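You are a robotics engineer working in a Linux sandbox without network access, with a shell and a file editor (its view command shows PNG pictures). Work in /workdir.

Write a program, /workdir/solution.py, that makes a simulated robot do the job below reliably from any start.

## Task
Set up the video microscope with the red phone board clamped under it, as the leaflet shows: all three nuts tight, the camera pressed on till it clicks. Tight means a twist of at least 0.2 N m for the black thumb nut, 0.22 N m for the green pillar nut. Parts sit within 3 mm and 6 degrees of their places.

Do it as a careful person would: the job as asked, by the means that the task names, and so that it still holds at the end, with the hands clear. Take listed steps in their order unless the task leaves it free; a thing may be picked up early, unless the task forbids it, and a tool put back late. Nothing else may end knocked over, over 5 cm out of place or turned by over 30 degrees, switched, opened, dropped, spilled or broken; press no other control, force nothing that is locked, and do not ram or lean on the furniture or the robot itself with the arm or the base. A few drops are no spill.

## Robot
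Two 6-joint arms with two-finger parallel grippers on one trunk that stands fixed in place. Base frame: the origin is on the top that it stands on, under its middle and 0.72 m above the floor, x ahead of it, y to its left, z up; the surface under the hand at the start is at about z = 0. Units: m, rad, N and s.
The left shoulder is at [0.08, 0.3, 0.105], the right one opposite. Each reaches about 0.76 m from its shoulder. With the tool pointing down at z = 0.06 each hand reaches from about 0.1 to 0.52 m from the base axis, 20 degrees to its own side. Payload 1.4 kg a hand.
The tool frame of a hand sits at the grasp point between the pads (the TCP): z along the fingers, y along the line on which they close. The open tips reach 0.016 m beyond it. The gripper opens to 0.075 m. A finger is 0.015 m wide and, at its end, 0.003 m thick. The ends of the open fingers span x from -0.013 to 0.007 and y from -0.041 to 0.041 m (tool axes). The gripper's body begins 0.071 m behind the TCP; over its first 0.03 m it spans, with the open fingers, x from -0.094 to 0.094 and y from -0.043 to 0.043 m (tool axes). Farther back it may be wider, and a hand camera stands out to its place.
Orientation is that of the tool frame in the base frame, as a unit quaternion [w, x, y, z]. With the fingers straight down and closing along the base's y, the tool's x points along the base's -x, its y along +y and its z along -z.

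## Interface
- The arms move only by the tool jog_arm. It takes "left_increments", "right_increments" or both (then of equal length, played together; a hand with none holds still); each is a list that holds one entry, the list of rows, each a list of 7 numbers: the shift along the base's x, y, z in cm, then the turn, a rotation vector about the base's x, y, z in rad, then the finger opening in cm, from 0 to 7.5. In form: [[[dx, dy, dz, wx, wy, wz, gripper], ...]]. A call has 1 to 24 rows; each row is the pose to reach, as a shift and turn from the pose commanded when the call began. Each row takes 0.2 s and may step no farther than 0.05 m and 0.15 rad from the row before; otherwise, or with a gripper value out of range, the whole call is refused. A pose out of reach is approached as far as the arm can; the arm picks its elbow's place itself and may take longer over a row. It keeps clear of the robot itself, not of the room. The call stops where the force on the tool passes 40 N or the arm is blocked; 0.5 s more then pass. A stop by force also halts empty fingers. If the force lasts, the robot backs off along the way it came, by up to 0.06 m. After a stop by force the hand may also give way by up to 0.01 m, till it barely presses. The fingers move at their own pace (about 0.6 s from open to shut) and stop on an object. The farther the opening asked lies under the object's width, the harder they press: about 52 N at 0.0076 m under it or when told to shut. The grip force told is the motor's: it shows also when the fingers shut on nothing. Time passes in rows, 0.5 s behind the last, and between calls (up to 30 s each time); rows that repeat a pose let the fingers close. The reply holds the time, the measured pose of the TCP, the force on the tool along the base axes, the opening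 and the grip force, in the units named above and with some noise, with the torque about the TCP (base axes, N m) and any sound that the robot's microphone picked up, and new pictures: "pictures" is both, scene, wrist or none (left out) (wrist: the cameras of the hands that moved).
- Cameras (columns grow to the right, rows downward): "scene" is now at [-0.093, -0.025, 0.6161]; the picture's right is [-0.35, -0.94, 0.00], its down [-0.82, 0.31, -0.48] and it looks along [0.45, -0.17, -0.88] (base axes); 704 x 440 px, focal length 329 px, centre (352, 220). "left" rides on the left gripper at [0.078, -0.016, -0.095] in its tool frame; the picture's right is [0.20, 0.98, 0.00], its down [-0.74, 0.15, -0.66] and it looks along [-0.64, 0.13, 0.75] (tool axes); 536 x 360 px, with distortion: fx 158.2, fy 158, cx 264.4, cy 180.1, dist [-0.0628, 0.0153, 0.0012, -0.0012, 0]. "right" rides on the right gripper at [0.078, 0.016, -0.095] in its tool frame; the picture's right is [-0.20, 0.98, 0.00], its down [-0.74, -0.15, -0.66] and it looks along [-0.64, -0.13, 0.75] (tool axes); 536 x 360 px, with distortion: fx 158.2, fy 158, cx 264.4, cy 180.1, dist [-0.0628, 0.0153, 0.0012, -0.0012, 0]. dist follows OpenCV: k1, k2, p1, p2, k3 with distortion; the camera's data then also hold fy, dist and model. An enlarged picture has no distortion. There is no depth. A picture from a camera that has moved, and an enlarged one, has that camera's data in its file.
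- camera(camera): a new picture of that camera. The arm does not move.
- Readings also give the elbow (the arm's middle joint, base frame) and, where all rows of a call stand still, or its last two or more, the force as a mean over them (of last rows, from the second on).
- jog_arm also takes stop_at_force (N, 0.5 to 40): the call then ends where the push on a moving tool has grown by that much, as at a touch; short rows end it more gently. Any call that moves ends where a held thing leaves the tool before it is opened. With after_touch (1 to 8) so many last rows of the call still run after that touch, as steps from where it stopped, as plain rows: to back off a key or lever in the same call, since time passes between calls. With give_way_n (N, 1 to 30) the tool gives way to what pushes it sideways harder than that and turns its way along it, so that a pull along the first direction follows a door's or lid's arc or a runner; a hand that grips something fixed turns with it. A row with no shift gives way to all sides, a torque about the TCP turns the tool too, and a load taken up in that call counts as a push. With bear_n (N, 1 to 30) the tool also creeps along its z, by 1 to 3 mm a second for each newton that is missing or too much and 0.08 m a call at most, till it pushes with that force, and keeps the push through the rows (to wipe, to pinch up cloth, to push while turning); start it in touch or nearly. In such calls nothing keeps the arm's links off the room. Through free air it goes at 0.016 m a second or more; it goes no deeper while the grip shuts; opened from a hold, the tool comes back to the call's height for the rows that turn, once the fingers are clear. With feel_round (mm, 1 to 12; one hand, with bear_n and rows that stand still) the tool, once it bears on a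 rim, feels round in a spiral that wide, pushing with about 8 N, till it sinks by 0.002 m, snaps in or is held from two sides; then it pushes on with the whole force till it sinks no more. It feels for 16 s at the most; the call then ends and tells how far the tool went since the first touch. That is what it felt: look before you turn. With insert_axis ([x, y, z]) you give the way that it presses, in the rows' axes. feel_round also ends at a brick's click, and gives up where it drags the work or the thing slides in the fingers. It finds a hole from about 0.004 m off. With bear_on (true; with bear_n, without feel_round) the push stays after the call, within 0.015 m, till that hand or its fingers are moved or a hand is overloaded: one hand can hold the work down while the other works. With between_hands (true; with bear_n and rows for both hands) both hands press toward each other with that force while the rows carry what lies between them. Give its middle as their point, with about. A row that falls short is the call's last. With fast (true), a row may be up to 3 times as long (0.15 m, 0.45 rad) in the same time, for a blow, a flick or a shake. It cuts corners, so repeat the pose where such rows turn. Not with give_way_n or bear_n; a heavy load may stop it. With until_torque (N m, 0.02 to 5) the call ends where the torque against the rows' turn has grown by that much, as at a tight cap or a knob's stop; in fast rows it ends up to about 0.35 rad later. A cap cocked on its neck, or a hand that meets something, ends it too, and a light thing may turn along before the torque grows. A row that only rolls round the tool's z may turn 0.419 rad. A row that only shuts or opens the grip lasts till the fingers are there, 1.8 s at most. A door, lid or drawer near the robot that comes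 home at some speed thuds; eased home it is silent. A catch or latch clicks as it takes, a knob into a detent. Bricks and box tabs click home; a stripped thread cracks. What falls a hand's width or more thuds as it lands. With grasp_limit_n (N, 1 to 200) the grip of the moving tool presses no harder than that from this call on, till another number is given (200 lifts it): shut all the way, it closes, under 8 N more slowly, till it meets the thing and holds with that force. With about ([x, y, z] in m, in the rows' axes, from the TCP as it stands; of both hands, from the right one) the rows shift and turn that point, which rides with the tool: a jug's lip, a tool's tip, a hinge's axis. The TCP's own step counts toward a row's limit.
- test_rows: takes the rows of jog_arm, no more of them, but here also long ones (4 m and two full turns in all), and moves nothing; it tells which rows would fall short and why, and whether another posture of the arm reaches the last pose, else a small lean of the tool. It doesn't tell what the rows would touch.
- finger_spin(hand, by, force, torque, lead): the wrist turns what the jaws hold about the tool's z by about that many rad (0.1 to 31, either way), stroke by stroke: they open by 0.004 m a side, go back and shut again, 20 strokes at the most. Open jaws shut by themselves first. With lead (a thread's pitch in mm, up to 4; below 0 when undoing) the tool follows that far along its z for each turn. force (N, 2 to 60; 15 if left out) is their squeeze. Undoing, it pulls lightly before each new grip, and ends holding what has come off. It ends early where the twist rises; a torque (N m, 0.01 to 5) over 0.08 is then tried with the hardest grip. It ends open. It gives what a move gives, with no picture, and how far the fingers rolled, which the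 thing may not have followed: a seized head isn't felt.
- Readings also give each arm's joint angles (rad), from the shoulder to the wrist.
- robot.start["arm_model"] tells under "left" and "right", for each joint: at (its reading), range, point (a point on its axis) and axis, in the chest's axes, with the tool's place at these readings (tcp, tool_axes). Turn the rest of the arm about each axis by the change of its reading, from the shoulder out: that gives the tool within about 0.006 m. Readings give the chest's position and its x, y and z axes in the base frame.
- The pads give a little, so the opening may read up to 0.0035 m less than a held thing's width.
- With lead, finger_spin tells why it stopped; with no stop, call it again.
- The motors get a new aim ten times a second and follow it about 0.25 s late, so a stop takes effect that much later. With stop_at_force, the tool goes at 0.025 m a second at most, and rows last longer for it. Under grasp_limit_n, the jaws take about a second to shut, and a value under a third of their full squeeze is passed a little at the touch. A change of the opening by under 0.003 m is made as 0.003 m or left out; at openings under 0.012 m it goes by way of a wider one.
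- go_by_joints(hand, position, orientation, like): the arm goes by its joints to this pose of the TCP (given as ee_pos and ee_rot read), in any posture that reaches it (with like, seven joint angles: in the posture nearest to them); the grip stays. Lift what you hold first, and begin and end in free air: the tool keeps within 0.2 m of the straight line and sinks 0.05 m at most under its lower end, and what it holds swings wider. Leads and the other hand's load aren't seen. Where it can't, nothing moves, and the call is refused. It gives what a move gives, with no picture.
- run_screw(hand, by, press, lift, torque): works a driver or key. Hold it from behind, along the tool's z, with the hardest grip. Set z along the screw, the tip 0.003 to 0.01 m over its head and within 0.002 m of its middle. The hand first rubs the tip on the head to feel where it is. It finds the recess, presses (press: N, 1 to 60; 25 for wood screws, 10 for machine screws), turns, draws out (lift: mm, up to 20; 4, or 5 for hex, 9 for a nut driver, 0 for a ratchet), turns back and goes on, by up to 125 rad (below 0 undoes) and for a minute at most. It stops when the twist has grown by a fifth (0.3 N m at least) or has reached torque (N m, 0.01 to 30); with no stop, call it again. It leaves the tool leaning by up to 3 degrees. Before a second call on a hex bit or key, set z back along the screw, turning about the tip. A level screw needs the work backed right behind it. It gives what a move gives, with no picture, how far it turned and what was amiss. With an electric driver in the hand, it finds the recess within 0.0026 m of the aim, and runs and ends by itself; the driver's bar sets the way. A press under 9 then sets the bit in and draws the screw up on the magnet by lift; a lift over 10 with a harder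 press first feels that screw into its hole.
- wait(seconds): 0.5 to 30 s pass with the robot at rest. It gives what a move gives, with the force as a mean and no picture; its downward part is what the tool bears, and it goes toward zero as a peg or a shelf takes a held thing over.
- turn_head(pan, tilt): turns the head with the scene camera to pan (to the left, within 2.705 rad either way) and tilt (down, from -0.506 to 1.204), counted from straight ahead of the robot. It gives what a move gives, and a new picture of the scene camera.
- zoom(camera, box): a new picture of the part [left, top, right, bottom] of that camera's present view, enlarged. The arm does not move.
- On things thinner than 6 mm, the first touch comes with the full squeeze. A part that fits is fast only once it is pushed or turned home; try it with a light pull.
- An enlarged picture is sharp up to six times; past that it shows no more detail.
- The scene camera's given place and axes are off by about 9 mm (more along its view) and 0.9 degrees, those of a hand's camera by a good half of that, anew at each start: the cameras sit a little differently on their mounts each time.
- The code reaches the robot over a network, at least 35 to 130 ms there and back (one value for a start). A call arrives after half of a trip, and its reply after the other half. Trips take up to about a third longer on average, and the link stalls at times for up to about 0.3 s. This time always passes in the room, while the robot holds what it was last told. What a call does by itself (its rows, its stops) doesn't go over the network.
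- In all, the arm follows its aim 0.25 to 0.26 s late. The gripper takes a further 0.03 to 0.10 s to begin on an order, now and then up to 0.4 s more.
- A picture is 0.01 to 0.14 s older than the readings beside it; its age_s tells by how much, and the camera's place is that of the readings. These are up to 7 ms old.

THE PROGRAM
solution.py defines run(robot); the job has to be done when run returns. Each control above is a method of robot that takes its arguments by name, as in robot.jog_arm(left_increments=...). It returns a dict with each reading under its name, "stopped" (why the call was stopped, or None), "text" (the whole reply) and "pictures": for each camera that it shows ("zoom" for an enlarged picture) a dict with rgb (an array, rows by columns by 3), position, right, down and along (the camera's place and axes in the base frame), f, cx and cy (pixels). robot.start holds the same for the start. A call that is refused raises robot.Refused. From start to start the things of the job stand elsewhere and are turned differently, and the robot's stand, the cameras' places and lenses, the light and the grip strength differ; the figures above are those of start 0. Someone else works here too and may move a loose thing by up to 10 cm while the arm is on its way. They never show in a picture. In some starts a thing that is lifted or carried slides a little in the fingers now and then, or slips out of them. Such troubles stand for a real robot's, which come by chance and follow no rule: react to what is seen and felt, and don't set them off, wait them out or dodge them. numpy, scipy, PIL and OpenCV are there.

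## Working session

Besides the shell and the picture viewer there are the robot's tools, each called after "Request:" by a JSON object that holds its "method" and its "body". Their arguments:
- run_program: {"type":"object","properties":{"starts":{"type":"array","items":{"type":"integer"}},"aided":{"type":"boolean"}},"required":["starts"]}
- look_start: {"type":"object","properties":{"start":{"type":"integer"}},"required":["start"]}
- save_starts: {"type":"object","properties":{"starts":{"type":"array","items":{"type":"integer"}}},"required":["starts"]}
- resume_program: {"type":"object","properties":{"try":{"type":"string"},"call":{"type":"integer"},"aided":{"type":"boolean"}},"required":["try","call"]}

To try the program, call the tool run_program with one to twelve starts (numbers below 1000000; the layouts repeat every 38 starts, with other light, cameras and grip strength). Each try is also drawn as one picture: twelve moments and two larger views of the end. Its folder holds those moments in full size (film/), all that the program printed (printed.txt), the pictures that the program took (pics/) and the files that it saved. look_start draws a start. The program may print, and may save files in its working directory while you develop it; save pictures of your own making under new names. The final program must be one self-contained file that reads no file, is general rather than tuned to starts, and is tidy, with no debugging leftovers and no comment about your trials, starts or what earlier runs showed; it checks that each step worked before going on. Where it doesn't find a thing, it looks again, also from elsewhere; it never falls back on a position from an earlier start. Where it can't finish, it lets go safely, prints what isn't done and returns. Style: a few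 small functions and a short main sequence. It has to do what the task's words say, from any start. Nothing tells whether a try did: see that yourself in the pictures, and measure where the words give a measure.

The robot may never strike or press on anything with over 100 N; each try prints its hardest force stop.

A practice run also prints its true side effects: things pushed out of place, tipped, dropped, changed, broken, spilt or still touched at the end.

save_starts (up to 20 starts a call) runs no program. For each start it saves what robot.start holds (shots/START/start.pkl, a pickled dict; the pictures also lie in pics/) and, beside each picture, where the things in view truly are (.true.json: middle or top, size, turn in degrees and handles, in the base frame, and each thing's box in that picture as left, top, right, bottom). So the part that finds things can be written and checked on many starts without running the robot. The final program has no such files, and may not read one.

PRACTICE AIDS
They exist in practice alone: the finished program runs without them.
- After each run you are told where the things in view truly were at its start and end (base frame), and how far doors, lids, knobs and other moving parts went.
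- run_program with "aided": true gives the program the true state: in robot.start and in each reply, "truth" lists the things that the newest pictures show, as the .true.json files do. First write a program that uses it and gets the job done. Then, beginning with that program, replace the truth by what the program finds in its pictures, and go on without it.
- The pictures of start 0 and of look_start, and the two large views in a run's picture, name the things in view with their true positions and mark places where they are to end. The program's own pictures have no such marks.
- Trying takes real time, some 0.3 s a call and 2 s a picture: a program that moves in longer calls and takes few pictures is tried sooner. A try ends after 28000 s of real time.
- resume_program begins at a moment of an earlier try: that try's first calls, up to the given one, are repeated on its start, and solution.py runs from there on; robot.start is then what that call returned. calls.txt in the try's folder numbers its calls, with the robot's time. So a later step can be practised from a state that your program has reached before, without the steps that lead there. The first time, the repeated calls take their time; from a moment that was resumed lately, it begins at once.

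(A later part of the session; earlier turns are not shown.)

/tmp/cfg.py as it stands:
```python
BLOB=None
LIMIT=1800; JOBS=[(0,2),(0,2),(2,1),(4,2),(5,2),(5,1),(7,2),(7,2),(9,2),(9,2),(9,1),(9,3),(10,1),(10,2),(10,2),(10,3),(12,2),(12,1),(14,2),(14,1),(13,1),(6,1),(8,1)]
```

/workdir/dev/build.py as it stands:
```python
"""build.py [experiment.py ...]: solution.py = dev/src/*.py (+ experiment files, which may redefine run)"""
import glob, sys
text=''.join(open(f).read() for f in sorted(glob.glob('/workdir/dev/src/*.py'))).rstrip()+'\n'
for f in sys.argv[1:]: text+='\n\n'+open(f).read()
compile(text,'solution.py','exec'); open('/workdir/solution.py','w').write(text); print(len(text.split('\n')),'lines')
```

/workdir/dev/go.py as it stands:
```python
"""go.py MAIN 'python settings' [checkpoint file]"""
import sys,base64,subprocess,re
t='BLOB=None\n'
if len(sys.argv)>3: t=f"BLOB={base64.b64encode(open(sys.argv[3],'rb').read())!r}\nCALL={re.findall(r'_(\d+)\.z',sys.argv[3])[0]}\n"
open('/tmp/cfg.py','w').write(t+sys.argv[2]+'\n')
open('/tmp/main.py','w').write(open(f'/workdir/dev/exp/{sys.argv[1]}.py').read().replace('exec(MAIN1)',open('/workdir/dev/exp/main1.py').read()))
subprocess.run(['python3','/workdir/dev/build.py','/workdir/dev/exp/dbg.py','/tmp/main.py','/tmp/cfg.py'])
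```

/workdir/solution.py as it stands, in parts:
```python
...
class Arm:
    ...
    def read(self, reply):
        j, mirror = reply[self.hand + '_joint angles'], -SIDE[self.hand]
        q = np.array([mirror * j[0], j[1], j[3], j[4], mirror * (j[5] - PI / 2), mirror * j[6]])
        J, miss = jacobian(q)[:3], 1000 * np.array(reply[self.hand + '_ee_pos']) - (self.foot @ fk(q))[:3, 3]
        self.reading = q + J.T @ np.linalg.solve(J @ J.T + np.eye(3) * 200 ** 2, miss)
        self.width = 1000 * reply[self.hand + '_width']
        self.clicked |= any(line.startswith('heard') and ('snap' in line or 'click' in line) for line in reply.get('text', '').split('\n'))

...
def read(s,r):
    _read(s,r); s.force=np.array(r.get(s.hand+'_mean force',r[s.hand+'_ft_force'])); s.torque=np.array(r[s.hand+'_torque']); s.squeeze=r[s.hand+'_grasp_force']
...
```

```bash
cd /workdir; python3 dev/build.py; export OMP_NUM_THREADS=1; (timeout 560 python3 dev/t_fast.py 3 0 0 1 2 3 4 5 6 7 8 9 10 11 12 > /tmp/o0 2>&1 & timeout 560 python3 dev/t_fast.py 3 0 13 14 15 20 21 22 23 24 25 26 27 28 > /tmp/o1 2>&1; wait); cat /tmp/o0 /tmp/o1 | cut -c1-330
```

```text
2540 lines
3 0 0 [277. -86.] 30s 16: 
3 0 1 [ 274. -385.] 30s 18: crad r0t20k14 VIA, brac r0t0 VIA, moni r5t30 c2.2
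3 0 2 [ 278. -135.] 46s 18: +moni r0t58 VIA, long l0t0 VIA
3 0 3 [276. -85.] 47s 18: focu r0t0 VIA, +wash r0t-30 VIA
3 0 4 [ 279. -135.] 34s 18: oran r0t58 c2.6, brac r0t0 VIA, moni r3t40 VIA
3 0 5 [ 178. -180.] 28s 18: clam l0t0 VIA, thum r0t40 VIA, oran r0t-20d12 c2.7
3 0 6 [276. -88.] 35s 19: clam l0t53 VIA, focu r0t0 VIA, moni r0t50 VIA
3 0 7 [ 278. -183.] 27s 17: brac r0t0 VIA, wash r0t-30 c2.4, moni l1t70
3 0 8 [276. -85.] 58s 19: clam l0t30 VIA, wash l0t30 c3.3 VIA, gree r0t0 VIA
3 0 9 [279. -85.] 61s 19: long l0t-10 VIA, oran r0t56k14 c3.2 VIA, brac r0t0 VIA
3 0 10 [275. -90.] 38s 17: moni r2t56 VIA
3 0 11 [276.  12.] 45s 20: lamp l1t30 VIA, focu l0t0 VIA, brac r0t0 VIA, wash r0t-20 VIA
3 0 12 [276.  16.] 46s 19: crad l0t40 VIA, focu r0t0 VIA, brac r1t0 VIA
3 0 13 [276. -84.] 42s 17: lamp r0t0 VIA, gree r0t30 c2.4
3 0 14 [276. -85.] 43s 18: clam l0t0 VIA, +gree r0t0 VIA, wash r0t-30
3 0 15 [278.  16.] 47s 18: clam l0t30k-14 VIA, long l0t20 VIA
3 0 20 [ 278. -135.] 46s 19: focu r0t0 VIA, came r0t-40 c2.6 VIA, moni r3t40 VIA
3 0 21 [ 278. -183.] 36s 19: crad r0t0k-14 VIA, lamp r0t0 VIA, brac r0t0 VIA, moni l1t70
3 0 22 [ 278. -183.] 39s 19: crad l0t45k14 c2.3 VIA, oran l0t56k-14 c2.9 VIA, brac r0t0 VIA, wash r0t-30, moni l0t70
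3 0 23 [ 277. -135.] 27s 17: crad r0t20k-14 VIA
3 0 24 [ 276. -183.] 32s 20: crad l0t0 VIA, clam l0t0 VIA, brac r0t0 VIA, moni r0t50 VIA, moni l1t70
3 0 25 [277. -85.] 51s 19: clam l0t0 VIA, came r0t0 VIA, moni r0t45 VIA
3 0 26 [279. -86.] 36s 18: lamp r0t10 VIA, brac r0t10 VIA
3 0 27 [ 273. -190.] 31s 18: long r0t20d84 c2.9, brac r0t0 VIA, wash r0t-40 VIA, moni l1t70
3 0 28 [ 277. -184.] 28s 18: boar r0t45 c2.4, oran r0t45k-14d12 c2.9, brac r0t0 VIA, moni r2t62 VIA, moni l1t70
```

```bash
cd /workdir; python3 dev/go.py main1 "TODO=range(16); TROUBLES=30; TRUE=False; LIMIT=3600"; python3 -c "
import ast;ast.parse(open('solution.py').read())"; cp -r dev/src /tmp/src_052; free -m | head -2; cat dev/exp/main1.py | head -50
```

```text
2779 lines
               total        used        free      shared  buff/cache   available
Mem:            3984         430        3249          13         600        3553
def off(plan):
    part=plan.part; return fmt(min((gap(g,part.T) for g in (plan.goal,part.seat.T)),key=lambda e:norm(e[3:])))
def _trace(name,method):
    f=globals()[name]
    def g(*a,**k):
        plan=next(x for x in a if isinstance(x,Plan)); arm=plan.arm; _s=getattr(arm,method); n=D.calls
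        def send(*b,**kk):
            try: _s(*b,**kk)
            finally:
                if name!='screw_down' or arm.opening==0: L(f'    {name}: off',off(plan),'aim',gap(arm.T,arm.aimed)[:3].round(1),'F',arm.force,'T',arm.torque if name!='slide' else '',f'w {arm.width:.1f}')
        setattr(arm,method,send)
        try: r=f(*a,**k); L('  ',name.upper(),D.calls-n,f'drop {plan.drop:.0f}'); return r
        finally: delattr(arm,method)
    globals()[name]=g
_trace('slide','line'); _trace('screw_down','send'); _trace('press_on','send')
_wiggle=wiggle
def wiggle(bench,plan,T,size,depth,hopping=False):
    _wiggle(bench,plan,T,size,depth,hopping); L('WIGGLE' if size==4 else 'TAMP' if size>4 else 'ROCK',key_of(plan.part),'hop' if hopping else 'ros',off(plan),f'level {plan.part.seat.snug:.1f} rest {resting_height(plan):.1f} F',plan.arm.force)
_lay=lay; OFFSET=0; D.forced=[]
def force(plan,h):
    if OFFSET and D.forced.count(plan.part.name)<(1 if plan.part.shape is BOARD else REPEAT):
        D.forced.append(plan.part.name); e=np.random.default_rng().normal(0,OFFSET,3); plan.arm.glide(over(plan.part,moved(plan.goal,np.array([e[0],e[1],0,0,0,e[2]/70])),h)); L('FORCED',e); return True
def lay(bench,plan):
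    n=D.calls; _lay(bench,plan); L('LAID',D.calls-n,off(plan)); force(plan,3)
_enter=enter; _slide=slide; REPEAT=1
def enter(bench,plan):
    D.skip=plan.part.shape is CRADLE and force(plan,5.5)
    if not D.skip: _enter(bench,plan)
def slide(bench,plan):
    if not D.skip: _slide(bench,plan)
_push=push_edge
def push_edge(bench,part,point,way,distance):
    L('PUSH',point[:2],f'{distance:.1f}'); _l=Arm.line
    def line(s,T,step=25.0,**k):
        _l(s,T,step,**k)
        if step==0.8: L('    pushed',s.hand[0],fmt(gap(T,s.T)),'F',s.force)
    Arm.line=line
    try: return _push(bench,part,point,way,distance)
    finally: Arm.line=_l
_beside=beside_stud
def beside_stud(plan,k):
    _r=plan.arm.relax
    def relax(): L('FELT',off(plan),'F',plan.arm.force); _r()
    plan.arm.relax=relax
    try: return _beside(plan,k)
    finally: del plan.arm.relax
_choose=choose
def choose(bench,part):
    t=time.process_time(); plan=_choose(bench,part); part=plan.part; L('=====',part.name,plan_str(part,plan),'' if plan.stopover is None else f'STOPOVER {plan.stopover[:2,3]}','from',part.T[:3,3].round(),f'cpu {time.process_time()-t:.0f}'); return plan
_lift=lift
```

Request:
{"method": "run_program", "body": {"starts": [29,30,31,32,33,34,35,36,37]}}

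```text
start 29: the program ran to its end; ended at 142 s after 81 calls; force stops 0; side effects: none; picture: runs/052_start29/film.png
truly, at the start (base frame, m): teal board cradle middle [0.188, 0.199, 0.004], turned 112.0 degrees; red phone board middle [0.314, 0.142, 0.01], turned -102.0 degrees; gold board clamp middle [0.32, 0.231, 0.004], turned -45.0 degrees; gold board clamp middle [0.141, -0.061, 0.004], turned 166.0 degrees; long black spacer middle [0.192, 0.088, 0.028], turned 42.0 degrees; short orange spacer middle [0.395, 0.144, 0.01], turned -155.0 degrees; white ring lamp middle [0.309, -0.259, 0.011], turned -86.0 degrees; grey focus arm middle [0.165, -0.502, 0.02], turned 69.0 degrees; black zoom lens middle [0.422, -0.308, 0.043], turned 58.0 degrees; black monitor bracket middle [0.348, -0.456, 0.012], turned 31.0 degrees; thick silver washer middle [0.483, -0.221, 0.003], turned -171.0 degrees; small white monitor middle [0.471, 0.016, 0.043], turned -95.0 degrees; black thumb nut middle [0.485, -0.078, 0.008], turned -36.0 degrees; black thumb nut middle [0.392, 0.266, 0.008], turned 144.0 degrees; blue microscope camera middle [0.487, -0.383, 0.02], turned -167.0 degrees; green pillar nut middle [0.168, -0.258, 0.008], turned -76.0 degrees
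truly, at the end (base frame, m): teal board cradle middle [0.188, 0.199, 0.004], turned 109.0 degrees; red phone board middle [0.314, 0.142, 0.01], turned -102.0 degrees; gold board clamp middle [0.32, 0.231, 0.004], turned -45.0 degrees; gold board clamp middle [0.141, -0.061, 0.004], turned 166.0 degrees; long black spacer middle [0.192, 0.088, 0.028], turned 42.0 degrees; short orange spacer middle [0.395, 0.144, 0.01], turned -155.0 degrees; white ring lamp middle [0.309, -0.259, 0.011], turned -86.0 degrees; black zoom lens middle [0.422, -0.308, 0.043], turned 58.0 degrees; black monitor bracket middle [0.348, -0.456, 0.012], turned 31.0 degrees; thick silver washer middle [0.483, -0.221, 0.003], turned -171.0 degrees; small white monitor middle [0.471, 0.016, 0.043], turned -95.0 degrees; black thumb nut middle [0.485, -0.078, 0.008], turned -36.0 degrees; black thumb nut middle [0.392, 0.266, 0.008], turned 144.0 degrees; blue microscope camera middle [0.487, -0.383, 0.02], turned -167.0 degrees; green pillar nut middle [0.168, -0.258, 0.008], turned -76.0 degrees; blue press pad middle [0.253, 0.357, 0.003], turned -92.0 degrees
e 1784, in choose
    raise Hopeless(f'no hand can take the {part.name} as it lies')
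<run_path>.Hopeless: no hand can take the teal cradle as it lies

start 30: the program ran to its end; ended at 1620 s after 902 calls; force stops 0; side effects: none; picture: runs/052_start30/film.png
truly, at the start (base frame, m): teal board cradle middle [0.078, -0.131, 0.004], turned -170.0 degrees; red phone board middle [0.354, -0.119, 0.01], turned -90.0 degrees; gold board clamp middle [0.433, 0.019, 0.004], turned 136.0 degrees; gold board clamp middle [0.327, -0.036, 0.004], turned 8.0 degrees; long black spacer middle [0.616, -0.233, 0.028], turned 25.0 degrees; short orange spacer middle [0.349, 0.093, 0.01], turned -34.0 degrees; white ring lamp middle [0.384, -0.443, 0.011], turned -80.0 degrees; grey focus arm middle [0.291, -0.584, 0.02], turned 118.0 degrees; black zoom lens middle [0.435, -0.56, 0.043], turned 81.0 degrees; black monitor bracket middle [0.211, -0.713, 0.012], turned 143.0 degrees; thick silver washer middle [0.478, -0.326, 0.003], turned -4.0 degrees; small white monitor middle [0.497, -0.169, 0.043], turned -94.0 degrees; black thumb nut middle [0.421, -0.2, 0.008], turned 107.0 degrees; black thumb nut middle [0.412, -0.372, 0.008], turned -175.0 degrees; blue microscope camera middle [0.443, -0.709, 0.02], turned 96.0 degrees; green pillar nut middle [0.177, -0.559, 0.008], turned -104.0 degrees
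truly, at the end (base frame, m): teal board cradle middle [0.277, -0.285, 0.02], turned -90.0 degrees; red phone board middle [0.277, -0.285, 0.023], turned -90.0 degrees; gold board clamp middle [0.277, -0.35, 0.026], turned -89.0 degrees; gold board clamp middle [0.277, -0.22, 0.026], turned 90.0 degrees; long black spacer middle [0.36, -0.285, 0.044], turned 1.0 degrees; short orange spacer middle [0.36, -0.285, 0.103], turned -90.0 degrees; white ring lamp middle [0.312, -0.285, 0.081], turned -90.0 degrees; grey focus arm middle [0.313, -0.285, 0.132], turned -90.0 degrees; black zoom lens middle [0.435, -0.56, 0.043], turned 81.0 degrees; black monitor bracket middle [0.282, 0.003, 0.012], turned -179.0 degrees; thick silver washer middle [0.478, -0.326, 0.003], turned -4.0 degrees; small white monitor middle [0.497, -0.169, 0.043], turned -94.0 degrees; black thumb nut middle [0.277, -0.219, 0.038], turned 114.0 degrees; black thumb nut middle [0.277, -0.351, 0.038], turned 173.0 degrees; blue microscope camera middle [0.443, -0.709, 0.02], turned 96.0 degrees; green pillar nut middle [0.177, -0.559, 0.008], turned -104.0 degrees
n install
    raise Hopeless(f'the {part.name} could not be put in its place')
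<run_path>.Hopeless: the monitor bracket could not be put in its place

start 31: the program ran to its end; ended at 1982 s after 1052 calls; force stops 0; side effects: none; picture: runs/052_start31/film.png
truly, at the start (base frame, m): teal board cradle middle [0.27, 0.195, 0.004], turned -77.0 degrees; red phone board middle [0.358, 0.228, 0.01], turned -101.0 degrees; gold board clamp middle [0.464, 0.14, 0.004], turned 154.0 degrees; gold board clamp middle [0.564, 0.209, 0.004], turned -54.0 degrees; long black spacer middle [0.528, 0.1, 0.028], turned 36.0 degrees; short orange spacer middle [0.09, 0.156, 0.01], turned -117.0 degrees; white ring lamp middle [0.304, -0.139, 0.011], turned -85.0 degrees; grey focus arm middle [0.294, -0.256, 0.02], turned 53.0 degrees; black zoom lens middle [0.443, -0.349, 0.043], turned 57.0 degrees; black monitor bracket middle [0.315, -0.406, 0.012], turned -120.0 degrees; thick silver washer middle [0.463, 0.084, 0.003], turned -97.0 degrees; small white monitor middle [0.441, 0.241, 0.043], turned -109.0 degrees; black thumb nut middle [0.606, 0.318, 0.008], turned -141.0 degrees; black thumb nut middle [0.173, 0.277, 0.008], turned -131.0 degrees; blue microscope camera middle [0.44, -0.106, 0.02], turned -33.0 degrees; green pillar nut middle [0.451, 0.015, 0.008], turned 25.0 degrees
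truly, at the end (base frame, m): teal board cradle middle [0.277, 0.015, 0.02], turned -90.0 degrees; red phone board middle [0.277, 0.015, 0.023], turned -89.0 degrees; gold board clamp middle [0.277, 0.081, 0.026], turned 91.0 degrees; gold board clamp middle [0.277, -0.05, 0.026], turned -89.0 degrees; long black spacer middle [0.36, 0.015, 0.043], turned 0.0 degrees; short orange spacer middle [0.36, 0.015, 0.103], turned 90.0 degrees; white ring lamp middle [0.312, 0.015, 0.082], turned -90.0 degrees; grey focus arm middle [0.313, 0.015, 0.132], turned -90.0 degrees; black zoom lens middle [0.277, 0.015, 0.137], turned 122.0 degrees; black monitor bracket middle [0.36, -0.049, 0.164], turned -90.0 degrees; thick silver washer middle [0.361, 0.015, 0.179], turned -160.0 degrees; small white monitor middle [0.36, -0.069, 0.196], turned -90.0 degrees; black thumb nut middle [0.277, -0.051, 0.038], turned -112.0 degrees; black thumb nut middle [0.277, 0.081, 0.038], turned 108.0 degrees; blue microscope camera middle [0.277, 0.015, 0.19], turned 11.0 degrees; green pillar nut middle [0.36, 0.015, 0.189], turned -4.0 degrees

start 32: the program ran to its end; ended at 1869 s after 964 calls; force stops 0; side effects: none; picture: runs/052_start32/film.png
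truly, at the start (base frame, m): teal board cradle middle [0.346, 0.205, 0.004], turned 105.0 degrees; red phone board middle [0.412, 0.058, 0.01], turned -77.0 degrees; gold board clamp middle [0.105, -0.08, 0.004], turned 42.0 degrees; gold board clamp middle [0.262, 0.057, 0.004], turned 130.0 degrees; long black spacer middle [0.448, 0.238, 0.028], turned 159.0 degrees; short orange spacer middle [0.442, -0.078, 0.01], turned 31.0 degrees; white ring lamp middle [0.463, -0.159, 0.011], turned -103.0 degrees; grey focus arm middle [0.427, -0.355, 0.02], turned -70.0 degrees; black zoom lens middle [0.277, -0.345, 0.043], turned -96.0 degrees; black monitor bracket middle [0.32, -0.508, 0.012], turned -31.0 degrees; thick silver washer middle [0.452, -0.486, 0.003], turned -172.0 degrees; small white monitor middle [0.498, 0.112, 0.043], turned -87.0 degrees; black thumb nut middle [0.498, -0.076, 0.008], turned 144.0 degrees; black thumb nut middle [0.514, 0.011, 0.008], turned -167.0 degrees; blue microscope camera middle [0.158, -0.3, 0.02], turned -10.0 degrees; green pillar nut middle [0.597, -0.031, 0.008], turned -36.0 degrees
truly, at the end (base frame, m): teal board cradle middle [0.277, -0.135, 0.02], turned 90.0 degrees; red phone board middle [0.277, -0.135, 0.023], turned -90.0 degrees; gold board clamp middle [0.276, -0.201, 0.026], turned -90.0 degrees; gold board clamp middle [0.277, -0.069, 0.026], turned 90.0 degrees; long black spacer middle [0.36, -0.135, 0.043], turned 90.0 degrees; short orange spacer middle [0.36, -0.135, 0.103], turned -1.0 degrees; white ring lamp middle [0.311, -0.135, 0.082], turned -91.0 degrees; grey focus arm middle [0.313, -0.134, 0.132], turned -91.0 degrees; black zoom lens middle [0.276, -0.134, 0.137], turned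 -51.0 degrees; black monitor bracket middle [0.358, -0.199, 0.164], turned -92.0 degrees; thick silver washer middle [0.36, -0.135, 0.179], turned -75.0 degrees; small white monitor middle [0.357, -0.219, 0.196], turned -92.0 degrees; black thumb nut middle [0.277, -0.201, 0.038], turned 169.0 degrees; black thumb nut middle [0.277, -0.069, 0.038], turned -173.0 degrees; blue microscope camera middle [0.276, -0.134, 0.19], turned 140.0 degrees; green pillar nut middle [0.36, -0.135, 0.189], turned -172.0 degrees

start 33: the program ran to its end; ended at 1941 s after 993 calls; force stops 0; side effects: none; picture: runs/052_start33/film.png
truly, at the start (base frame, m): teal board cradle middle [0.135, 0.03, 0.004], turned 57.0 degrees; red phone board middle [0.396, 0.047, 0.01], turned -103.0 degrees; gold board clamp middle [0.249, 0.135, 0.004], turned 81.0 degrees; gold board clamp middle [0.299, 0.06, 0.004], turned -54.0 degrees; long black spacer middle [0.55, 0.19, 0.028], turned 88.0 degrees; short orange spacer middle [0.352, 0.19, 0.01], turned -133.0 degrees; white ring lamp middle [0.305, -0.303, 0.011], turned -86.0 degrees; grey focus arm middle [0.278, -0.561, 0.02], turned -68.0 degrees; black zoom lens middle [0.167, -0.281, 0.043], turned -50.0 degrees; black monitor bracket middle [0.248, -0.462, 0.012], turned -165.0 degrees; thick silver washer middle [0.51, -0.054, 0.003], turned 69.0 degrees; small white monitor middle [0.537, 0.069, 0.043], turned -94.0 degrees; black thumb nut middle [0.134, 0.128, 0.008], turned -162.0 degrees; black thumb nut middle [0.609, -0.005, 0.008], turned 4.0 degrees; blue microscope camera middle [0.357, -0.38, 0.02], turned -13.0 degrees; green pillar nut middle [0.455, -0.037, 0.008], turned -84.0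 degrees
truly, at the end (base frame, m): teal board cradle middle [0.277, -0.135, 0.02], turned 90.0 degrees; red phone board middle [0.277, -0.135, 0.023], turned -90.0 degrees; gold board clamp middle [0.277, -0.201, 0.026], turned -90.0 degrees; gold board clamp middle [0.276, -0.07, 0.026], turned 90.0 degrees; short orange spacer middle [0.359, -0.135, 0.103], turned 89.0 degrees; white ring lamp middle [0.311, -0.135, 0.082], turned -91.0 degrees; grey focus arm middle [0.313, -0.134, 0.132], turned -91.0 degrees; black zoom lens middle [0.276, -0.133, 0.137], turned -68.0 degrees; black monitor bracket middle [0.358, -0.199, 0.164], turned -91.0 degrees; thick silver washer middle [0.36, -0.135, 0.179], turned 145.0 degrees; small white monitor middle [0.357, -0.219, 0.196], turned -91.0 degrees; black thumb nut middle [0.276, -0.069, 0.038], turned -90.0 degrees; black thumb nut middle [0.277, -0.201, 0.038], turned -6.0 degrees; blue microscope camera middle [0.276, -0.133, 0.19], turned 45.0 degrees; green pillar nut middle [0.36, -0.135, 0.189], turned -155.0 degrees

start 34: the program ran to its end; ended at 1993 s after 1070 calls; force stops 0; side effects: none; picture: runs/052_start34/film.png
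truly, at the start (base frame, m): teal board cradle middle [0.227, 0.263, 0.004], turned -154.0 degrees; red phone board middle [0.368, 0.183, 0.01], turned -78.0 degrees; gold board clamp middle [0.492, 0.388, 0.004], turned 94.0 degrees; gold board clamp middle [0.566, 0.194, 0.004], turned -131.0 degrees; long black spacer middle [0.646, 0.099, 0.028], turned 104.0 degrees; short orange spacer middle [0.499, 0.016, 0.01], turned 8.0 degrees; white ring lamp middle [0.313, -0.141, 0.011], turned -87.0 degrees; grey focus arm middle [0.198, -0.367, 0.02], turned -78.0 degrees; black zoom lens middle [0.47, -0.057, 0.043], turned -171.0 degrees; black monitor bracket middle [0.215, -0.239, 0.012], turned 9.0 degrees; thick silver washer middle [0.436, -0.221, 0.003], turned 163.0 degrees; small white monitor middle [0.477, 0.183, 0.043], turned -111.0 degrees; black thumb nut middle [0.396, 0.289, 0.008], turned 39.0 degrees; black thumb nut middle [0.338, 0.286, 0.008], turned -136.0 degrees; blue microscope camera middle [0.424, 0.084, 0.02], turned -69.0 degrees; green pillar nut middle [0.352, -0.31, 0.008], turned 45.0 degrees
truly, at the end (base frame, m): teal board cradle middle [0.277, 0.015, 0.02], turned 90.0 degrees; red phone board middle [0.278, 0.015, 0.023], turned -90.0 degrees; gold board clamp middle [0.277, 0.08, 0.026], turned 91.0 degrees; gold board clamp middle [0.278, -0.051, 0.026], turned -90.0 degrees; long black spacer middle [0.36, 0.015, 0.044], turned 1.0 degrees; short orange spacer middle [0.36, 0.015, 0.103], turned 90.0 degrees; white ring lamp middle [0.312, 0.015, 0.081], turned -90.0 degrees; grey focus arm middle [0.313, 0.015, 0.132], turned -90.0 degrees; black zoom lens middle [0.277, 0.015, 0.137], turned -172.0 degrees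; black monitor bracket middle [0.359, -0.049, 0.165], turned -91.0 degrees; thick silver washer middle [0.361, 0.016, 0.18], turned -112.0 degrees; small white monitor middle [0.358, -0.069, 0.197], turned -91.0 degrees; black thumb nut middle [0.277, 0.081, 0.038], turned 18.0 degrees; black thumb nut middle [0.277, -0.051, 0.038], turned -160.0 degrees; blue microscope camera middle [0.276, 0.015, 0.19], turned -95.0 degrees; green pillar nut middle [0.36, 0.015, 0.19], turned -69.0 degrees

start 35: the program ran to its end; ended at 1949 s after 996 calls; force stops 0; side effects: none; picture: runs/052_start35/film.png
truly, at the start (base frame, m): teal board cradle middle [0.179, -0.172, 0.004], turned -118.0 degrees; red phone board middle [0.301, -0.179, 0.01], turned -95.0 degrees; gold board clamp middle [0.451, -0.106, 0.004], turned 93.0 degrees; gold board clamp middle [0.042, -0.136, 0.004], turned 166.0 degrees; long black spacer middle [0.471, -0.409, 0.028], turned -162.0 degrees; short orange spacer middle [0.366, -0.234, 0.01], turned -141.0 degrees; white ring lamp middle [0.312, -0.535, 0.011], turned -90.0 degrees; grey focus arm middle [0.329, -0.626, 0.02], turned -104.0 degrees; black zoom lens middle [0.428, -0.748, 0.043], turned -115.0 degrees; black monitor bracket middle [0.091, -0.511, 0.012], turned 97.0 degrees; thick silver washer middle [0.532, -0.281, 0.003], turned 102.0 degrees; small white monitor middle [0.561, -0.173, 0.043], turned -89.0 degrees; black thumb nut middle [0.27, -0.086, 0.008], turned 29.0 degrees; black thumb nut middle [0.397, -0.145, 0.008], turned 12.0 degrees; blue microscope camera middle [0.255, -0.756, 0.02], turned -67.0 degrees; gold pressure bar middle [0.375, 0.26, 0.005], turned -90.0 degrees
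truly, at the end (base frame, m): teal board cradle middle [0.278, -0.385, 0.02], turned 90.0 degrees; red phone board middle [0.277, -0.385, 0.023], turned -90.0 degrees; gold board clamp middle [0.277, -0.451, 0.026], turned -89.0 degrees; gold board clamp middle [0.277, -0.319, 0.026], turned 90.0 degrees; long black spacer middle [0.36, -0.385, 0.043], turned -90.0 degrees; short orange spacer middle [0.36, -0.385, 0.103], turned -179.0 degrees; white ring lamp middle [0.312, -0.386, 0.082], turned -89.0 degrees; grey focus arm middle [0.313, -0.385, 0.132], turned -89.0 degrees; black zoom lens middle [0.277, -0.386, 0.137], turned -88.0 degrees; black monitor bracket middle [0.361, -0.449, 0.164], turned -90.0 degrees; thick silver washer middle [0.361, -0.385, 0.179], turned 38.0 degrees; small white monitor middle [0.36, -0.469, 0.196], turned -90.0 degrees; black thumb nut middle [0.277, -0.451, 0.038], turned -38.0 degrees; black thumb nut middle [0.277, -0.319, 0.038], turned 95.0 degrees; blue microscope camera middle [0.277, -0.386, 0.19], turned -5.0 degrees; green pillar nut middle [0.36, -0.385, 0.189], turned 141.0 degrees

start 36: the program ran to its end; ended at 1671 s after 945 calls; force stops 0; side effects: none; picture: runs/052_start36/film.png
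truly, at the start (base frame, m): teal board cradle middle [0.139, -0.197, 0.004], turned -91.0 degrees; red phone board middle [0.482, -0.121, 0.01], turned -106.0 degrees; gold board clamp middle [0.342, -0.001, 0.004], turned 72.0 degrees; gold board clamp middle [0.4, -0.106, 0.004], turned -89.0 degrees; long black spacer middle [0.452, 0.007, 0.028], turned 122.0 degrees; short orange spacer middle [0.556, -0.145, 0.01], turned 3.0 degrees; white ring lamp middle [0.288, -0.436, 0.011], turned -85.0 degrees; grey focus arm middle [0.297, -0.527, 0.02], turned -96.0 degrees; black zoom lens middle [0.128, -0.6, 0.043], turned 103.0 degrees; black monitor bracket middle [0.261, -0.629, 0.012], turned -2.0 degrees; thick silver washer middle [0.418, -0.502, 0.003], turned -161.0 degrees; small white monitor middle [0.627, -0.208, 0.043], turned -70.0 degrees; black thumb nut middle [0.089, -0.089, 0.008], turned 146.0 degrees; blue microscope camera middle [0.435, -0.425, 0.02], turned -3.0 degrees; green pillar nut middle [0.535, -0.21, 0.008], turned -108.0 degrees; gold pressure bar middle [0.375, 0.36, 0.005], turned -90.0 degrees
truly, at the end (base frame, m): teal board cradle middle [0.277, -0.286, 0.02], turned -90.0 degrees; red phone board middle [0.278, -0.286, 0.023], turned -90.0 degrees; gold board clamp middle [0.277, -0.351, 0.026], turned -89.0 degrees; gold board clamp middle [0.277, -0.22, 0.026], turned 91.0 degrees; long black spacer middle [0.361, -0.285, 0.044], turned 90.0 degrees; short orange spacer middle [0.36, -0.285, 0.103], turned 0.0 degrees; white ring lamp middle [0.312, -0.285, 0.081], turned -90.0 degrees; grey focus arm middle [0.313, -0.285, 0.132], turned -90.0 degrees; black zoom lens middle [0.128, -0.6, 0.043], turned 103.0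 degrees; black monitor bracket middle [0.278, -0.014, 0.012], turned 62.0 degrees; small white monitor middle [0.627, -0.208, 0.043], turned -70.0 degrees; black thumb nut middle [0.277, -0.219, 0.038], turned -176.0 degrees; green pillar nut middle [0.535, -0.21, 0.008], turned -108.0 degrees; microscope base middle [0.302, -0.285, 0.099], turned -90.0 degrees; blue press pad middle [0.253, 0.157, 0.003], turned -92.0 degrees; white collar middle [0.33, 0.145, 0.005], turned -90.0 degrees
n install
    raise Hopeless(f'the {part.name} could not be put in its place')
<run_path>.Hopeless: the monitor bracket could not be put in its place

start 37: the program ran to its end; ended at 2181 s after 1116 calls; force stops 0; side effects: none; picture: runs/052_start37/film.png
truly, at the start (base frame, m): teal board cradle middle [0.194, 0.342, 0.004], turned -180.0 degrees; red phone board middle [0.314, 0.208, 0.01], turned -124.0 degrees; gold board clamp middle [0.446, 0.134, 0.004], turned 85.0 degrees; gold board clamp middle [0.187, 0.171, 0.004], turned 122.0 degrees; long black spacer middle [0.597, 0.262, 0.028], turned -64.0 degrees; short orange spacer middle [0.397, 0.181, 0.01], turned 23.0 degrees; white ring lamp middle [0.303, -0.214, 0.011], turned 3.0 degrees; grey focus arm middle [0.189, -0.251, 0.02], turned -60.0 degrees; black zoom lens middle [0.637, 0.143, 0.043], turned 37.0 degrees; black monitor bracket middle [0.341, -0.41, 0.012], turned -111.0 degrees; thick silver washer middle [0.123, -0.033, 0.003], turned 153.0 degrees; small white monitor middle [0.463, 0.244, 0.043], turned -86.0 degrees; black thumb nut middle [0.394, 0.267, 0.008], turned -115.0 degrees; black thumb nut middle [0.5, 0.145, 0.008], turned -173.0 degrees; blue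 microscope camera middle [0.432, 0.037, 0.02], turned -173.0 degrees; green pillar nut middle [0.412, -0.263, 0.008], turned -43.0 degrees
truly, at the end (base frame, m): teal board cradle middle [0.277, 0.015, 0.02], turned 90.0 degrees; red phone board middle [0.277, 0.015, 0.023], turned -90.0 degrees; gold board clamp middle [0.277, -0.05, 0.026], turned -90.0 degrees; gold board clamp middle [0.277, 0.08, 0.026], turned 90.0 degrees; white ring lamp middle [0.311, 0.016, 0.082], turned -90.0 degrees; grey focus arm middle [0.313, 0.016, 0.132], turned -91.0 degrees; black zoom lens middle [0.277, 0.017, 0.137], turned -12.0 degrees; black monitor bracket middle [0.359, -0.049, 0.164], turned -91.0 degrees; thick silver washer middle [0.36, 0.015, 0.179], turned 149.0 degrees; small white monitor middle [0.358, -0.069, 0.196], turned -91.0 degrees; black thumb nut middle [0.277, 0.081, 0.038], turned -126.0 degrees; black thumb nut middle [0.277, -0.051, 0.038], turned 149.0 degrees; blue microscope camera middle [0.277, 0.017, 0.19], turned 65.0 degrees; green pillar nut middle [0.36, 0.015, 0.189], turned -91.0 degrees
```

```bash
cd /workdir; python3 dev/sum.py 052 | cut -c1-1300
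```

```text
052_start29 MISSING ['right gold clamp'] SEARCH right gold clamp FOUND right gold clamp [140. -62.  -0.] up 1.00 views 3 STAND [276. -86.] 0 
  cradl@69 l0t0s-14 STOP !77 the teal cradle slipped out of the fingers in [lift, lift, line, send, send] SEARCH teal cradle FOUND teal cradle [188. 199.   7.] up -1.00 views 1 !81 no hand can take the teal cradle as it lies FAILED <run_path>.Hopeless: no hand can take the teal cradle as it lies
052_start30 STAND [ 274. -293.] -1  |cradl r0t-10 
  board@93 r0t0 !104 the fingers did not shut on the red phone board in [fetch, take_hold]  |board l0t45  |clamp r0t0  |clamp r0t0 
  thumb@261 r0t0 ok taps2  |thumb r0t0 
  long@454 r0t40d72 fell73 ok  |lamp r0t58 
  orang@554 r0t20d36 far#411s(9.8 -5.2 -7.9 ) fell36 ok  |focus r0t20 
  brack@646 r1t20 STOP 
  brack@668 r0t0 STOP 
  brack@689 r0t0 STOP 
  brack@706 r0t0 STOP far#481s(5.5 5.4 -2.6 ) 
  brack@722 r0t0 STOP 
  brack@739 r0t0 STOP far#491s(4.4 5.1 -3.1 ) 
  brack@757 r0t0 STOP 
  brack@776 r0t0 STOP 
  brack@792 r0t0 STOP 
  brack@811 r0t0 STOP far#511s(4.5 4.8 -3.7 ) 
  brack@829 r0t0 STOP 
  brack@845 r0t0 STOP 
  brack@863 r0t0 STOP 
  brack@884 r0t0 STOP !902 the monitor bracket could not be put in its place FAILED <run_path>.Hopeless: the monitor bracket could not be put in its place
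052_start31 MISSING ['green nut'] SEARCH green nut FOUND green nut [450.  14.  -0.] up 1.00 views 1 STAND [276.  15.] 0  |cradl l0t0  |board l0t0  |clamp l0t20  |clamp l1t30 
  thumb@232 l0t0 !237 the left thumb nut is not where it was in [fetch, make_sure] SEARCH left thumb nut FOUND left thumb nut [126. 223.  -0.] up 1.00 views 2  |thumb l0t-20 
  thumb@352 l0t30 ok taps4 
  long@445 l0t40d72 fell71 ok 
  lamp@499 r0t58 rock fell12 ok 
  orang@554 l0t0 STOP !561 a pose was out of reach in [fetch, settle, settle, glide, send, send] 
  orang@561 l0t0 STOP 
  orang@565 l0t-20 STOP 
  orang@582 r0t45d12 far#397r(1.3 0.0 -3.8 ) fell13 ok 
  focus@630 r0t0 STOP 
  focus@652 l0t40 rock ok  |brack r0t30  |washe l0t40 
  green@781 l0t40 ok (0.7 0.8 -1.4)  |lens r0t45  |camer l0t40 
  monit@983 l0t0 STOP 
  monit@1005 r3t40 ok (-0.6 -0.5 -1.4) DONE cpu 314 20:04:03 1982s
052_start32 MISSING ['ring lamp'] SEARCH ring lamp FOUND ring lamp [ 511. -175.   -0.] up 1.00 views 1 STAND [ 278. -139.] 0  |cradl l0t20  |board l0t20  |clamp r0t0  |clamp r0t0  |thumb r0t40  |thumb r0t30 
  long@391 l0t62 rock fell33 ok 
  lamp@455 r0t10d60 far#319r(-11.7 -29.2 -1.1 ) !461 the ring lamp is not where it was in [fetch, make_sure] 
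  lamp@461 r0t20s14 STOP  |lamp r0t58 
  orang@532 l0t45d12 ok taps2  |focus r0t30  |brack r0t-20  |washe r0t30 
  green@708 l0t53 ok (0.5 -0.4 -1.9)  |lens r0t20 
  camer@852 r0t-20 STOP  |camer r0t20 
  monit@918 l4t62 ok (-0.2 -0.4 -1.5) DONE cpu 259 20:02:26 1869sTraceback (most recent call last):
  File "/workdir/dev/sum.py", line 17, in <module>
    out.append(f"\n  {short(g[1])}@{c} {g[2][0]}{g[3]}t{g[4]}"+(f'd{g[5]}' if g[5]!='0' else '')+(' '+g[8][:4] if g[8] not in('','from') else '')); taps=0; t0=t
                            ~^^^
TypeError: 'NoneType' object is not subscriptable
```

```bash
cd /workdir; grep -v "see#" runs/052_start29/dbg.txt | tail -32 | cut -c1-200; echo; grep -E "=====|TROUBLE" runs/052_start30/dbg.txt | tail -18 | cut -c1-170; echo;  grep -E "=====|TROUBLE" runs/052_start36/dbg.txt | tail -8 | cut -c1-170; cat dev/t_why.py; sed -n 1,25p dev/t_plan.py | cut -c1-240
```

```text
[69 108s] FOUND right gold clamp [140. -62.  -0.] up 1.00 views 3
[69 108s] STAND [276. -86.] 0
[69 108s] CHECKPOINT 0 69
[69 108s] ===== teal cradle left pinch 0 tilt 0s-14 drop 0 sweep 0 cost 1.6 STOPOVER [200. 190.] from [187. 198.   0.] cpu 7
[72 127s]   settle l 1 calls, miss (-0.4 0.2 -0.2 | 0.1 0.2 -0.1) F [ 0.5  0.1 -0.3] sag 
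[74 130s]   settle l 1 calls, miss (-0.2 -0.3 -0.5 | -0.0 0.1 0.1) F [ 0.6  0.9 -0.2] sag 
[75 133s]   grip (0, 6) width 60.8 squeeze 3.4
[76 136s] TEXT jog_arm ['stopped in row 5 (left hand): the held thing left the tool; the commanded pose is now the measured one']
[77 138s] TROUBLE the teal cradle slipped out of the fingers; trying again in ['lift', 'lift', 'line', 'send', 'send']
[78 140s]   grip (75.0,) width 75.2 squeeze 0.2
[79 142s] SEARCH teal cradle
[81 142s]   find merit 0.80 [187. 200.   1.]
[81 142s]   find merit 0.83 [187. 200.   7.]
[81 142s] FOUND teal cradle [188. 199.   7.] up -1.00 views 1
[81 142s] TROUBLE no hand can take the teal cradle as it lies
[81 142s] FAILED Traceback (most recent call last):
  File "solution.py", line 2766, in run
    install(bench,part)
    ~~~~~~~^^^^^^^^^^^^
  File "solution.py", line 2508, in install
    advance(bench, part)
    ~~~~~~~^^^^^^^^^^^^^
  File "solution.py", line 2458, in advance
    bench.plan = plan = choose(bench, part)
                        ~~~~~~^^^^^^^^^^^^^
  File "solution.py", line 2727, in choose
    t=time.process_time(); plan=_choose(bench,part); part=plan.part; L('=====',part.name,plan_str(part,plan),'' if plan.stopover is None else f'STOPOVER {plan.stopover[:2,3]}','from',part.T[:3,3].roun
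                                ~~~~~~~^^^^^^^^^^^^
  File "solution.py", line 1784, in choose
    raise Hopeless(f'no hand can take the {part.name} as it lies')
<run_path>.Hopeless: no hand can take the teal cradle as it lies


[504 980s] ===== ring lamp right pinch 0 tilt 58 drop 0 sweep 0 cost 1.5  from [ 425. -445.   -0.] cpu 1
[554 1053s] ===== orange spacer right pinch 0 tilt 20 drop 36 sweep 0 cost 1.1  from [349.  83.  -0.] cpu 0
[600 1117s] ===== focus arm right pinch 0 tilt 20 drop 0 sweep 0 cost 0.9  from [ 240. -614.    0.] cpu 1
[646 1185s] ===== monitor bracket right pinch 1 tilt 20 drop 0 sweep 0 cost 0.6 STOPOVER [322.    35.43] from [ 250. -759.   -0.] cpu 6
[668 1266s] ===== monitor bracket right pinch 0 tilt 0 drop 0 sweep 0 cost 0.1 STOPOVER [344.  -0.] from [323.  37.   0.] cpu 1
[689 1299s] ===== monitor bracket right pinch 0 tilt 0 drop 0 sweep 0 cost 0.1 STOPOVER [322.    35.43] from [341.  -2.   0.] cpu 1
[706 1324s] ===== monitor bracket right pinch 0 tilt 0 drop 0 sweep 0 cost 0.1 STOPOVER [344.  -0.] from [321.  35.   0.] cpu 1
[722 1347s] ===== monitor bracket right pinch 0 tilt 0 drop 0 sweep 0 cost 0.1 STOPOVER [322.    35.43] from [344.   1.   0.] cpu 1
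[739 1372s] ===== monitor bracket right pinch 0 tilt 0 drop 0 sweep 0 cost 0.1 STOPOVER [344.  -0.] from [321.  35.   0.] cpu 1
[757 1400s] ===== monitor bracket right pinch 0 tilt 0 drop 0 sweep 0 cost 0.1 STOPOVER [322.    35.43] from [344.   0.   0.] cpu 1
[776 1430s] ===== monitor bracket right pinch 0 tilt 0 drop 0 sweep 0 cost 0.1 STOPOVER [344.  -0.] from [325.  38.   0.] cpu 1
[792 1452s] ===== monitor bracket right pinch 0 tilt 0 drop 0 sweep 0 cost 0.1 STOPOVER [322.    35.43] from [343.   1.   0.] cpu 1
[811 1483s] ===== monitor bracket right pinch 0 tilt 0 drop 0 sweep 0 cost 0.1 STOPOVER [344.  -0.] from [321.  37.   0.] cpu 1
[829 1510s] ===== monitor bracket right pinch 0 tilt 0 drop 0 sweep 0 cost 0.1 STOPOVER [322.    35.43] from [344.   0.   0.] cpu 1
[845 1533s] ===== monitor bracket right pinch 0 tilt 0 drop 0 sweep 0 cost 0.1 STOPOVER [344.  -0.] from [322.  35.   0.] cpu 1
[863 1560s] ===== monitor bracket right pinch 0 tilt 0 drop 0 sweep 0 cost 0.1 STOPOVER [322.    35.43] from [344.  -0.   0.] cpu 1
[884 1592s] ===== monitor bracket right pinch 0 tilt 0 drop 0 sweep 0 cost 0.1 STOPOVER [344.  -0.] from [325.  37.   0.] cpu 1
[902 1620s] TROUBLE the monitor bracket could not be put in its place

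[818 1486s] ===== monitor bracket right pinch 0 tilt 0 drop 0 sweep 0 cost 0.1 STOPOVER [248.   -65.43] from [225. -34.   0.] cpu 1
[836 1513s] ===== monitor bracket right pinch 0 tilt 0 drop 0 sweep 0 cost 0.1 STOPOVER [224.57 -32.  ] from [249. -65.   0.] cpu 1
[854 1539s] ===== monitor bracket right pinch 0 tilt 0 drop 0 sweep 0 cost 0.1 STOPOVER [248.   -65.43] from [225. -31.   0.] cpu 1
[872 1564s] ===== monitor bracket right pinch 0 tilt 0 drop 0 sweep 0 cost 0.1 STOPOVER [224.57 -32.  ] from [249. -64.   0.] cpu 1
[891 1593s] ===== monitor bracket right pinch 0 tilt 0 drop 0 sweep 0 cost 0.1 STOPOVER [248.   -65.43] from [225. -31.   0.] cpu 1
[909 1619s] ===== monitor bracket right pinch 0 tilt 0 drop 0 sweep 0 cost 0.1 STOPOVER [224.57 -32.  ] from [250. -63.   0.] cpu 1
[928 1647s] ===== monitor bracket right pinch 0 tilt 0 drop 0 sweep 0 cost 0.1 STOPOVER [248.   -65.43] from [225. -31.   0.] cpu 1
[945 1671s] TROUBLE the monitor bracket could not be put in its place
# why can't part K be taken: t_why.py SEED:JIT:N:K ...
import sys; B=sys.argv[1:]; sys.argv=['x']
exec(open('/workdir/dev/t_fast.py').read())
def blame(b,arm,path,opening,without=()):
    balls=np.array([arm.balls(q,opening) for q in path]); r=balls[...,3]+np.minimum(.3*balls[...,3],5); P=balls[...,:3].reshape(-1,3); r=r.ravel()
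    o={'table':P[:,2]+6-r,'clutter':b.clutter.distance(P)+6-r,'foot':FOOT_ZONE.distance(apply(inv(arm.foot),P))-r-4,'mast':MAST[0].distance(apply(inv(MAST[1]),P))-r-4}
    for t in b.things:
        if t.found and t not in without: o[key_of(t) or t.name]=np.minimum(o.get(key_of(t),99),t.shape.distance(apply(inv(t.T),P))-r)
    k=min(o,key=lambda k:o[k].min()); return k,round(o[k].min(),1),'ball%d'%(o[k].argmin()%balls.shape[1]),int(o[k].argmin()//balls.shape[1])
def top(b,p,R=170):
    c=p.middle; g=np.stack(np.meshgrid(np.linspace(R,-R,340),np.linspace(R,-R,340),indexing='ij'),-1)+c[:2]; P=np.c_[g.reshape(-1,2),np.zeros(340*340)]
    eye=np.r_[c[:2],20000]; _,col,own=cast(b.scene()+[a.bodies(PARKED)[-1] for a in b.arms]+[MAST],eye,unit(P-eye)); h=b.clutter.height[tuple(np.round((P-Clutter.CORNER)/10).astype(int)[:,:2].T)]
    col[h>0]=0.5*col[h>0]+0.5*np.c_[np.minimum(100+h*19,255),0*h,0*h][h>0]; im=col.reshape(340,340,3)[:,:,::-1].astype('u1').copy(); return im
def why(b,p):
    res=[]
    for pl in grasps(b,p,TILTS):
      for skew in (0,.25,-.25,.45,-.45):
        for turn in p.turns()[::max(1,p.symmetry//12)]:
            pl=replace(pl,skew=skew); tool=p.T@turn@pl.approach; poses=[tool,backed(tool,16),backed(tool,32),lifted(tool,32)]; path=[pl.arm.solve(T) for T in poses]
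            if any(q is None for q in path): continue
            path=[pl.arm.joints(lifted(T,2.)) for T in poses]
            res.append((b.clearance(pl.arm,path,pl.opening).min(),plan_str(p,pl)[:28],blame(b,pl.arm,path,pl.opening)))
    res.sort(key=lambda r:-r[0]); builtins.print(p.name,p.T[:2,3].round(),round(math.degrees(yaw_of(p.T))),'reachable',len(res))
    for r in res[:5]: builtins.print('    %.1f'%r[0],*r[1:])
if B:
  ims=[]
  for a in B:
    seed,jit,n,k=a.split(':'); b,parts=make(int(seed),float(jit),n); p=parts[int(k)]
    for q in parts[:int(k)]: q.put(q.seat.host,q.seat.T,spread(.3,.003)); q.seated=q.found=True
    why(b,p); im=top(b,p); cv2.putText(im,a,(4,16),0,0.6,(255,255,255),2); ims.append(im)
  while len(ims)%4: ims.append(ims[0]*0)
  cv2.imwrite('m.png',np.vstack([np.hstack(ims[k:k+4]) for k in range(0,len(ims),4)]))
# offline kinematic dry run: t_plan.py N...  (views from runs/035_startN or the newest run of that start; cached in dev/cache)
import sys; ARGS=sys.argv[1:]; __name__='x'
exec(open('/workdir/dev/t_find.py').read())
def state(n):
    f=f'/workdir/dev/cache/{n}.z'
    if not os.path.exists(f):
        b,parts,truth=offline(os.path.dirname(sorted(glob.glob(f'runs/*_start{n}/views.pkl'))[-1])); survey_table(b); del b.head.mosaic
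        for p in parts:
            c=[T for k,T in truth if k==key_of(p)]
            if p.found and c:
                T=min(c,key=lambda T:norm(T[:3,3]-p.T[:3,3])); b.belief.observe(p.slope()[:2],np.eye(2)/2,(T[:2,3]-p.T[:2,3])/2)
        shift=np.zeros(3)
        import json
        for fn in glob.glob(f'/workdir/shots/{n}/pics/*.true.json'): truth+=[truth_pose(t) for t in json.load(open(fn))['things'] if t['name'] in TRUTH]
        for p in parts:
            c=[T for k,T in truth if k==key_of(p) and not any(q.found and key_of(q)==k and norm(q.T[:3,3]-T[:3,3])<35 for q in parts)]
            if not p.found and c: p.put(None,pose(shift)@c[0],spread(1,0.01)); p.found=p.mapped=True; mark(p,b.surveys)
        b.clutter=Clutter(b.surveys); b.robot=None
        for x in (*b.arms,b.head,*[a.camera for a in b.arms]): x.robot=None
        os.chdir('/tmp'); save('c',(b,b.stand,parts)); os.chdir('/workdir'); os.system(f'mv /tmp/ck_c_0.z {f}')
    r=Rob(); r.start=pickle.load(open('/workdir/shots/0/start.pkl','rb')); init=Clutter.__init__
    b,_,parts=restore(r,base64.b64encode(open(f,'rb').read())); Clutter.__init__=init
    for a in b.arms: a.reading=a.aim=PARKED.copy(); a.errors[:]=0
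    h=b.clutter.height
    if not ((h>8)&(h<72)).any():
```

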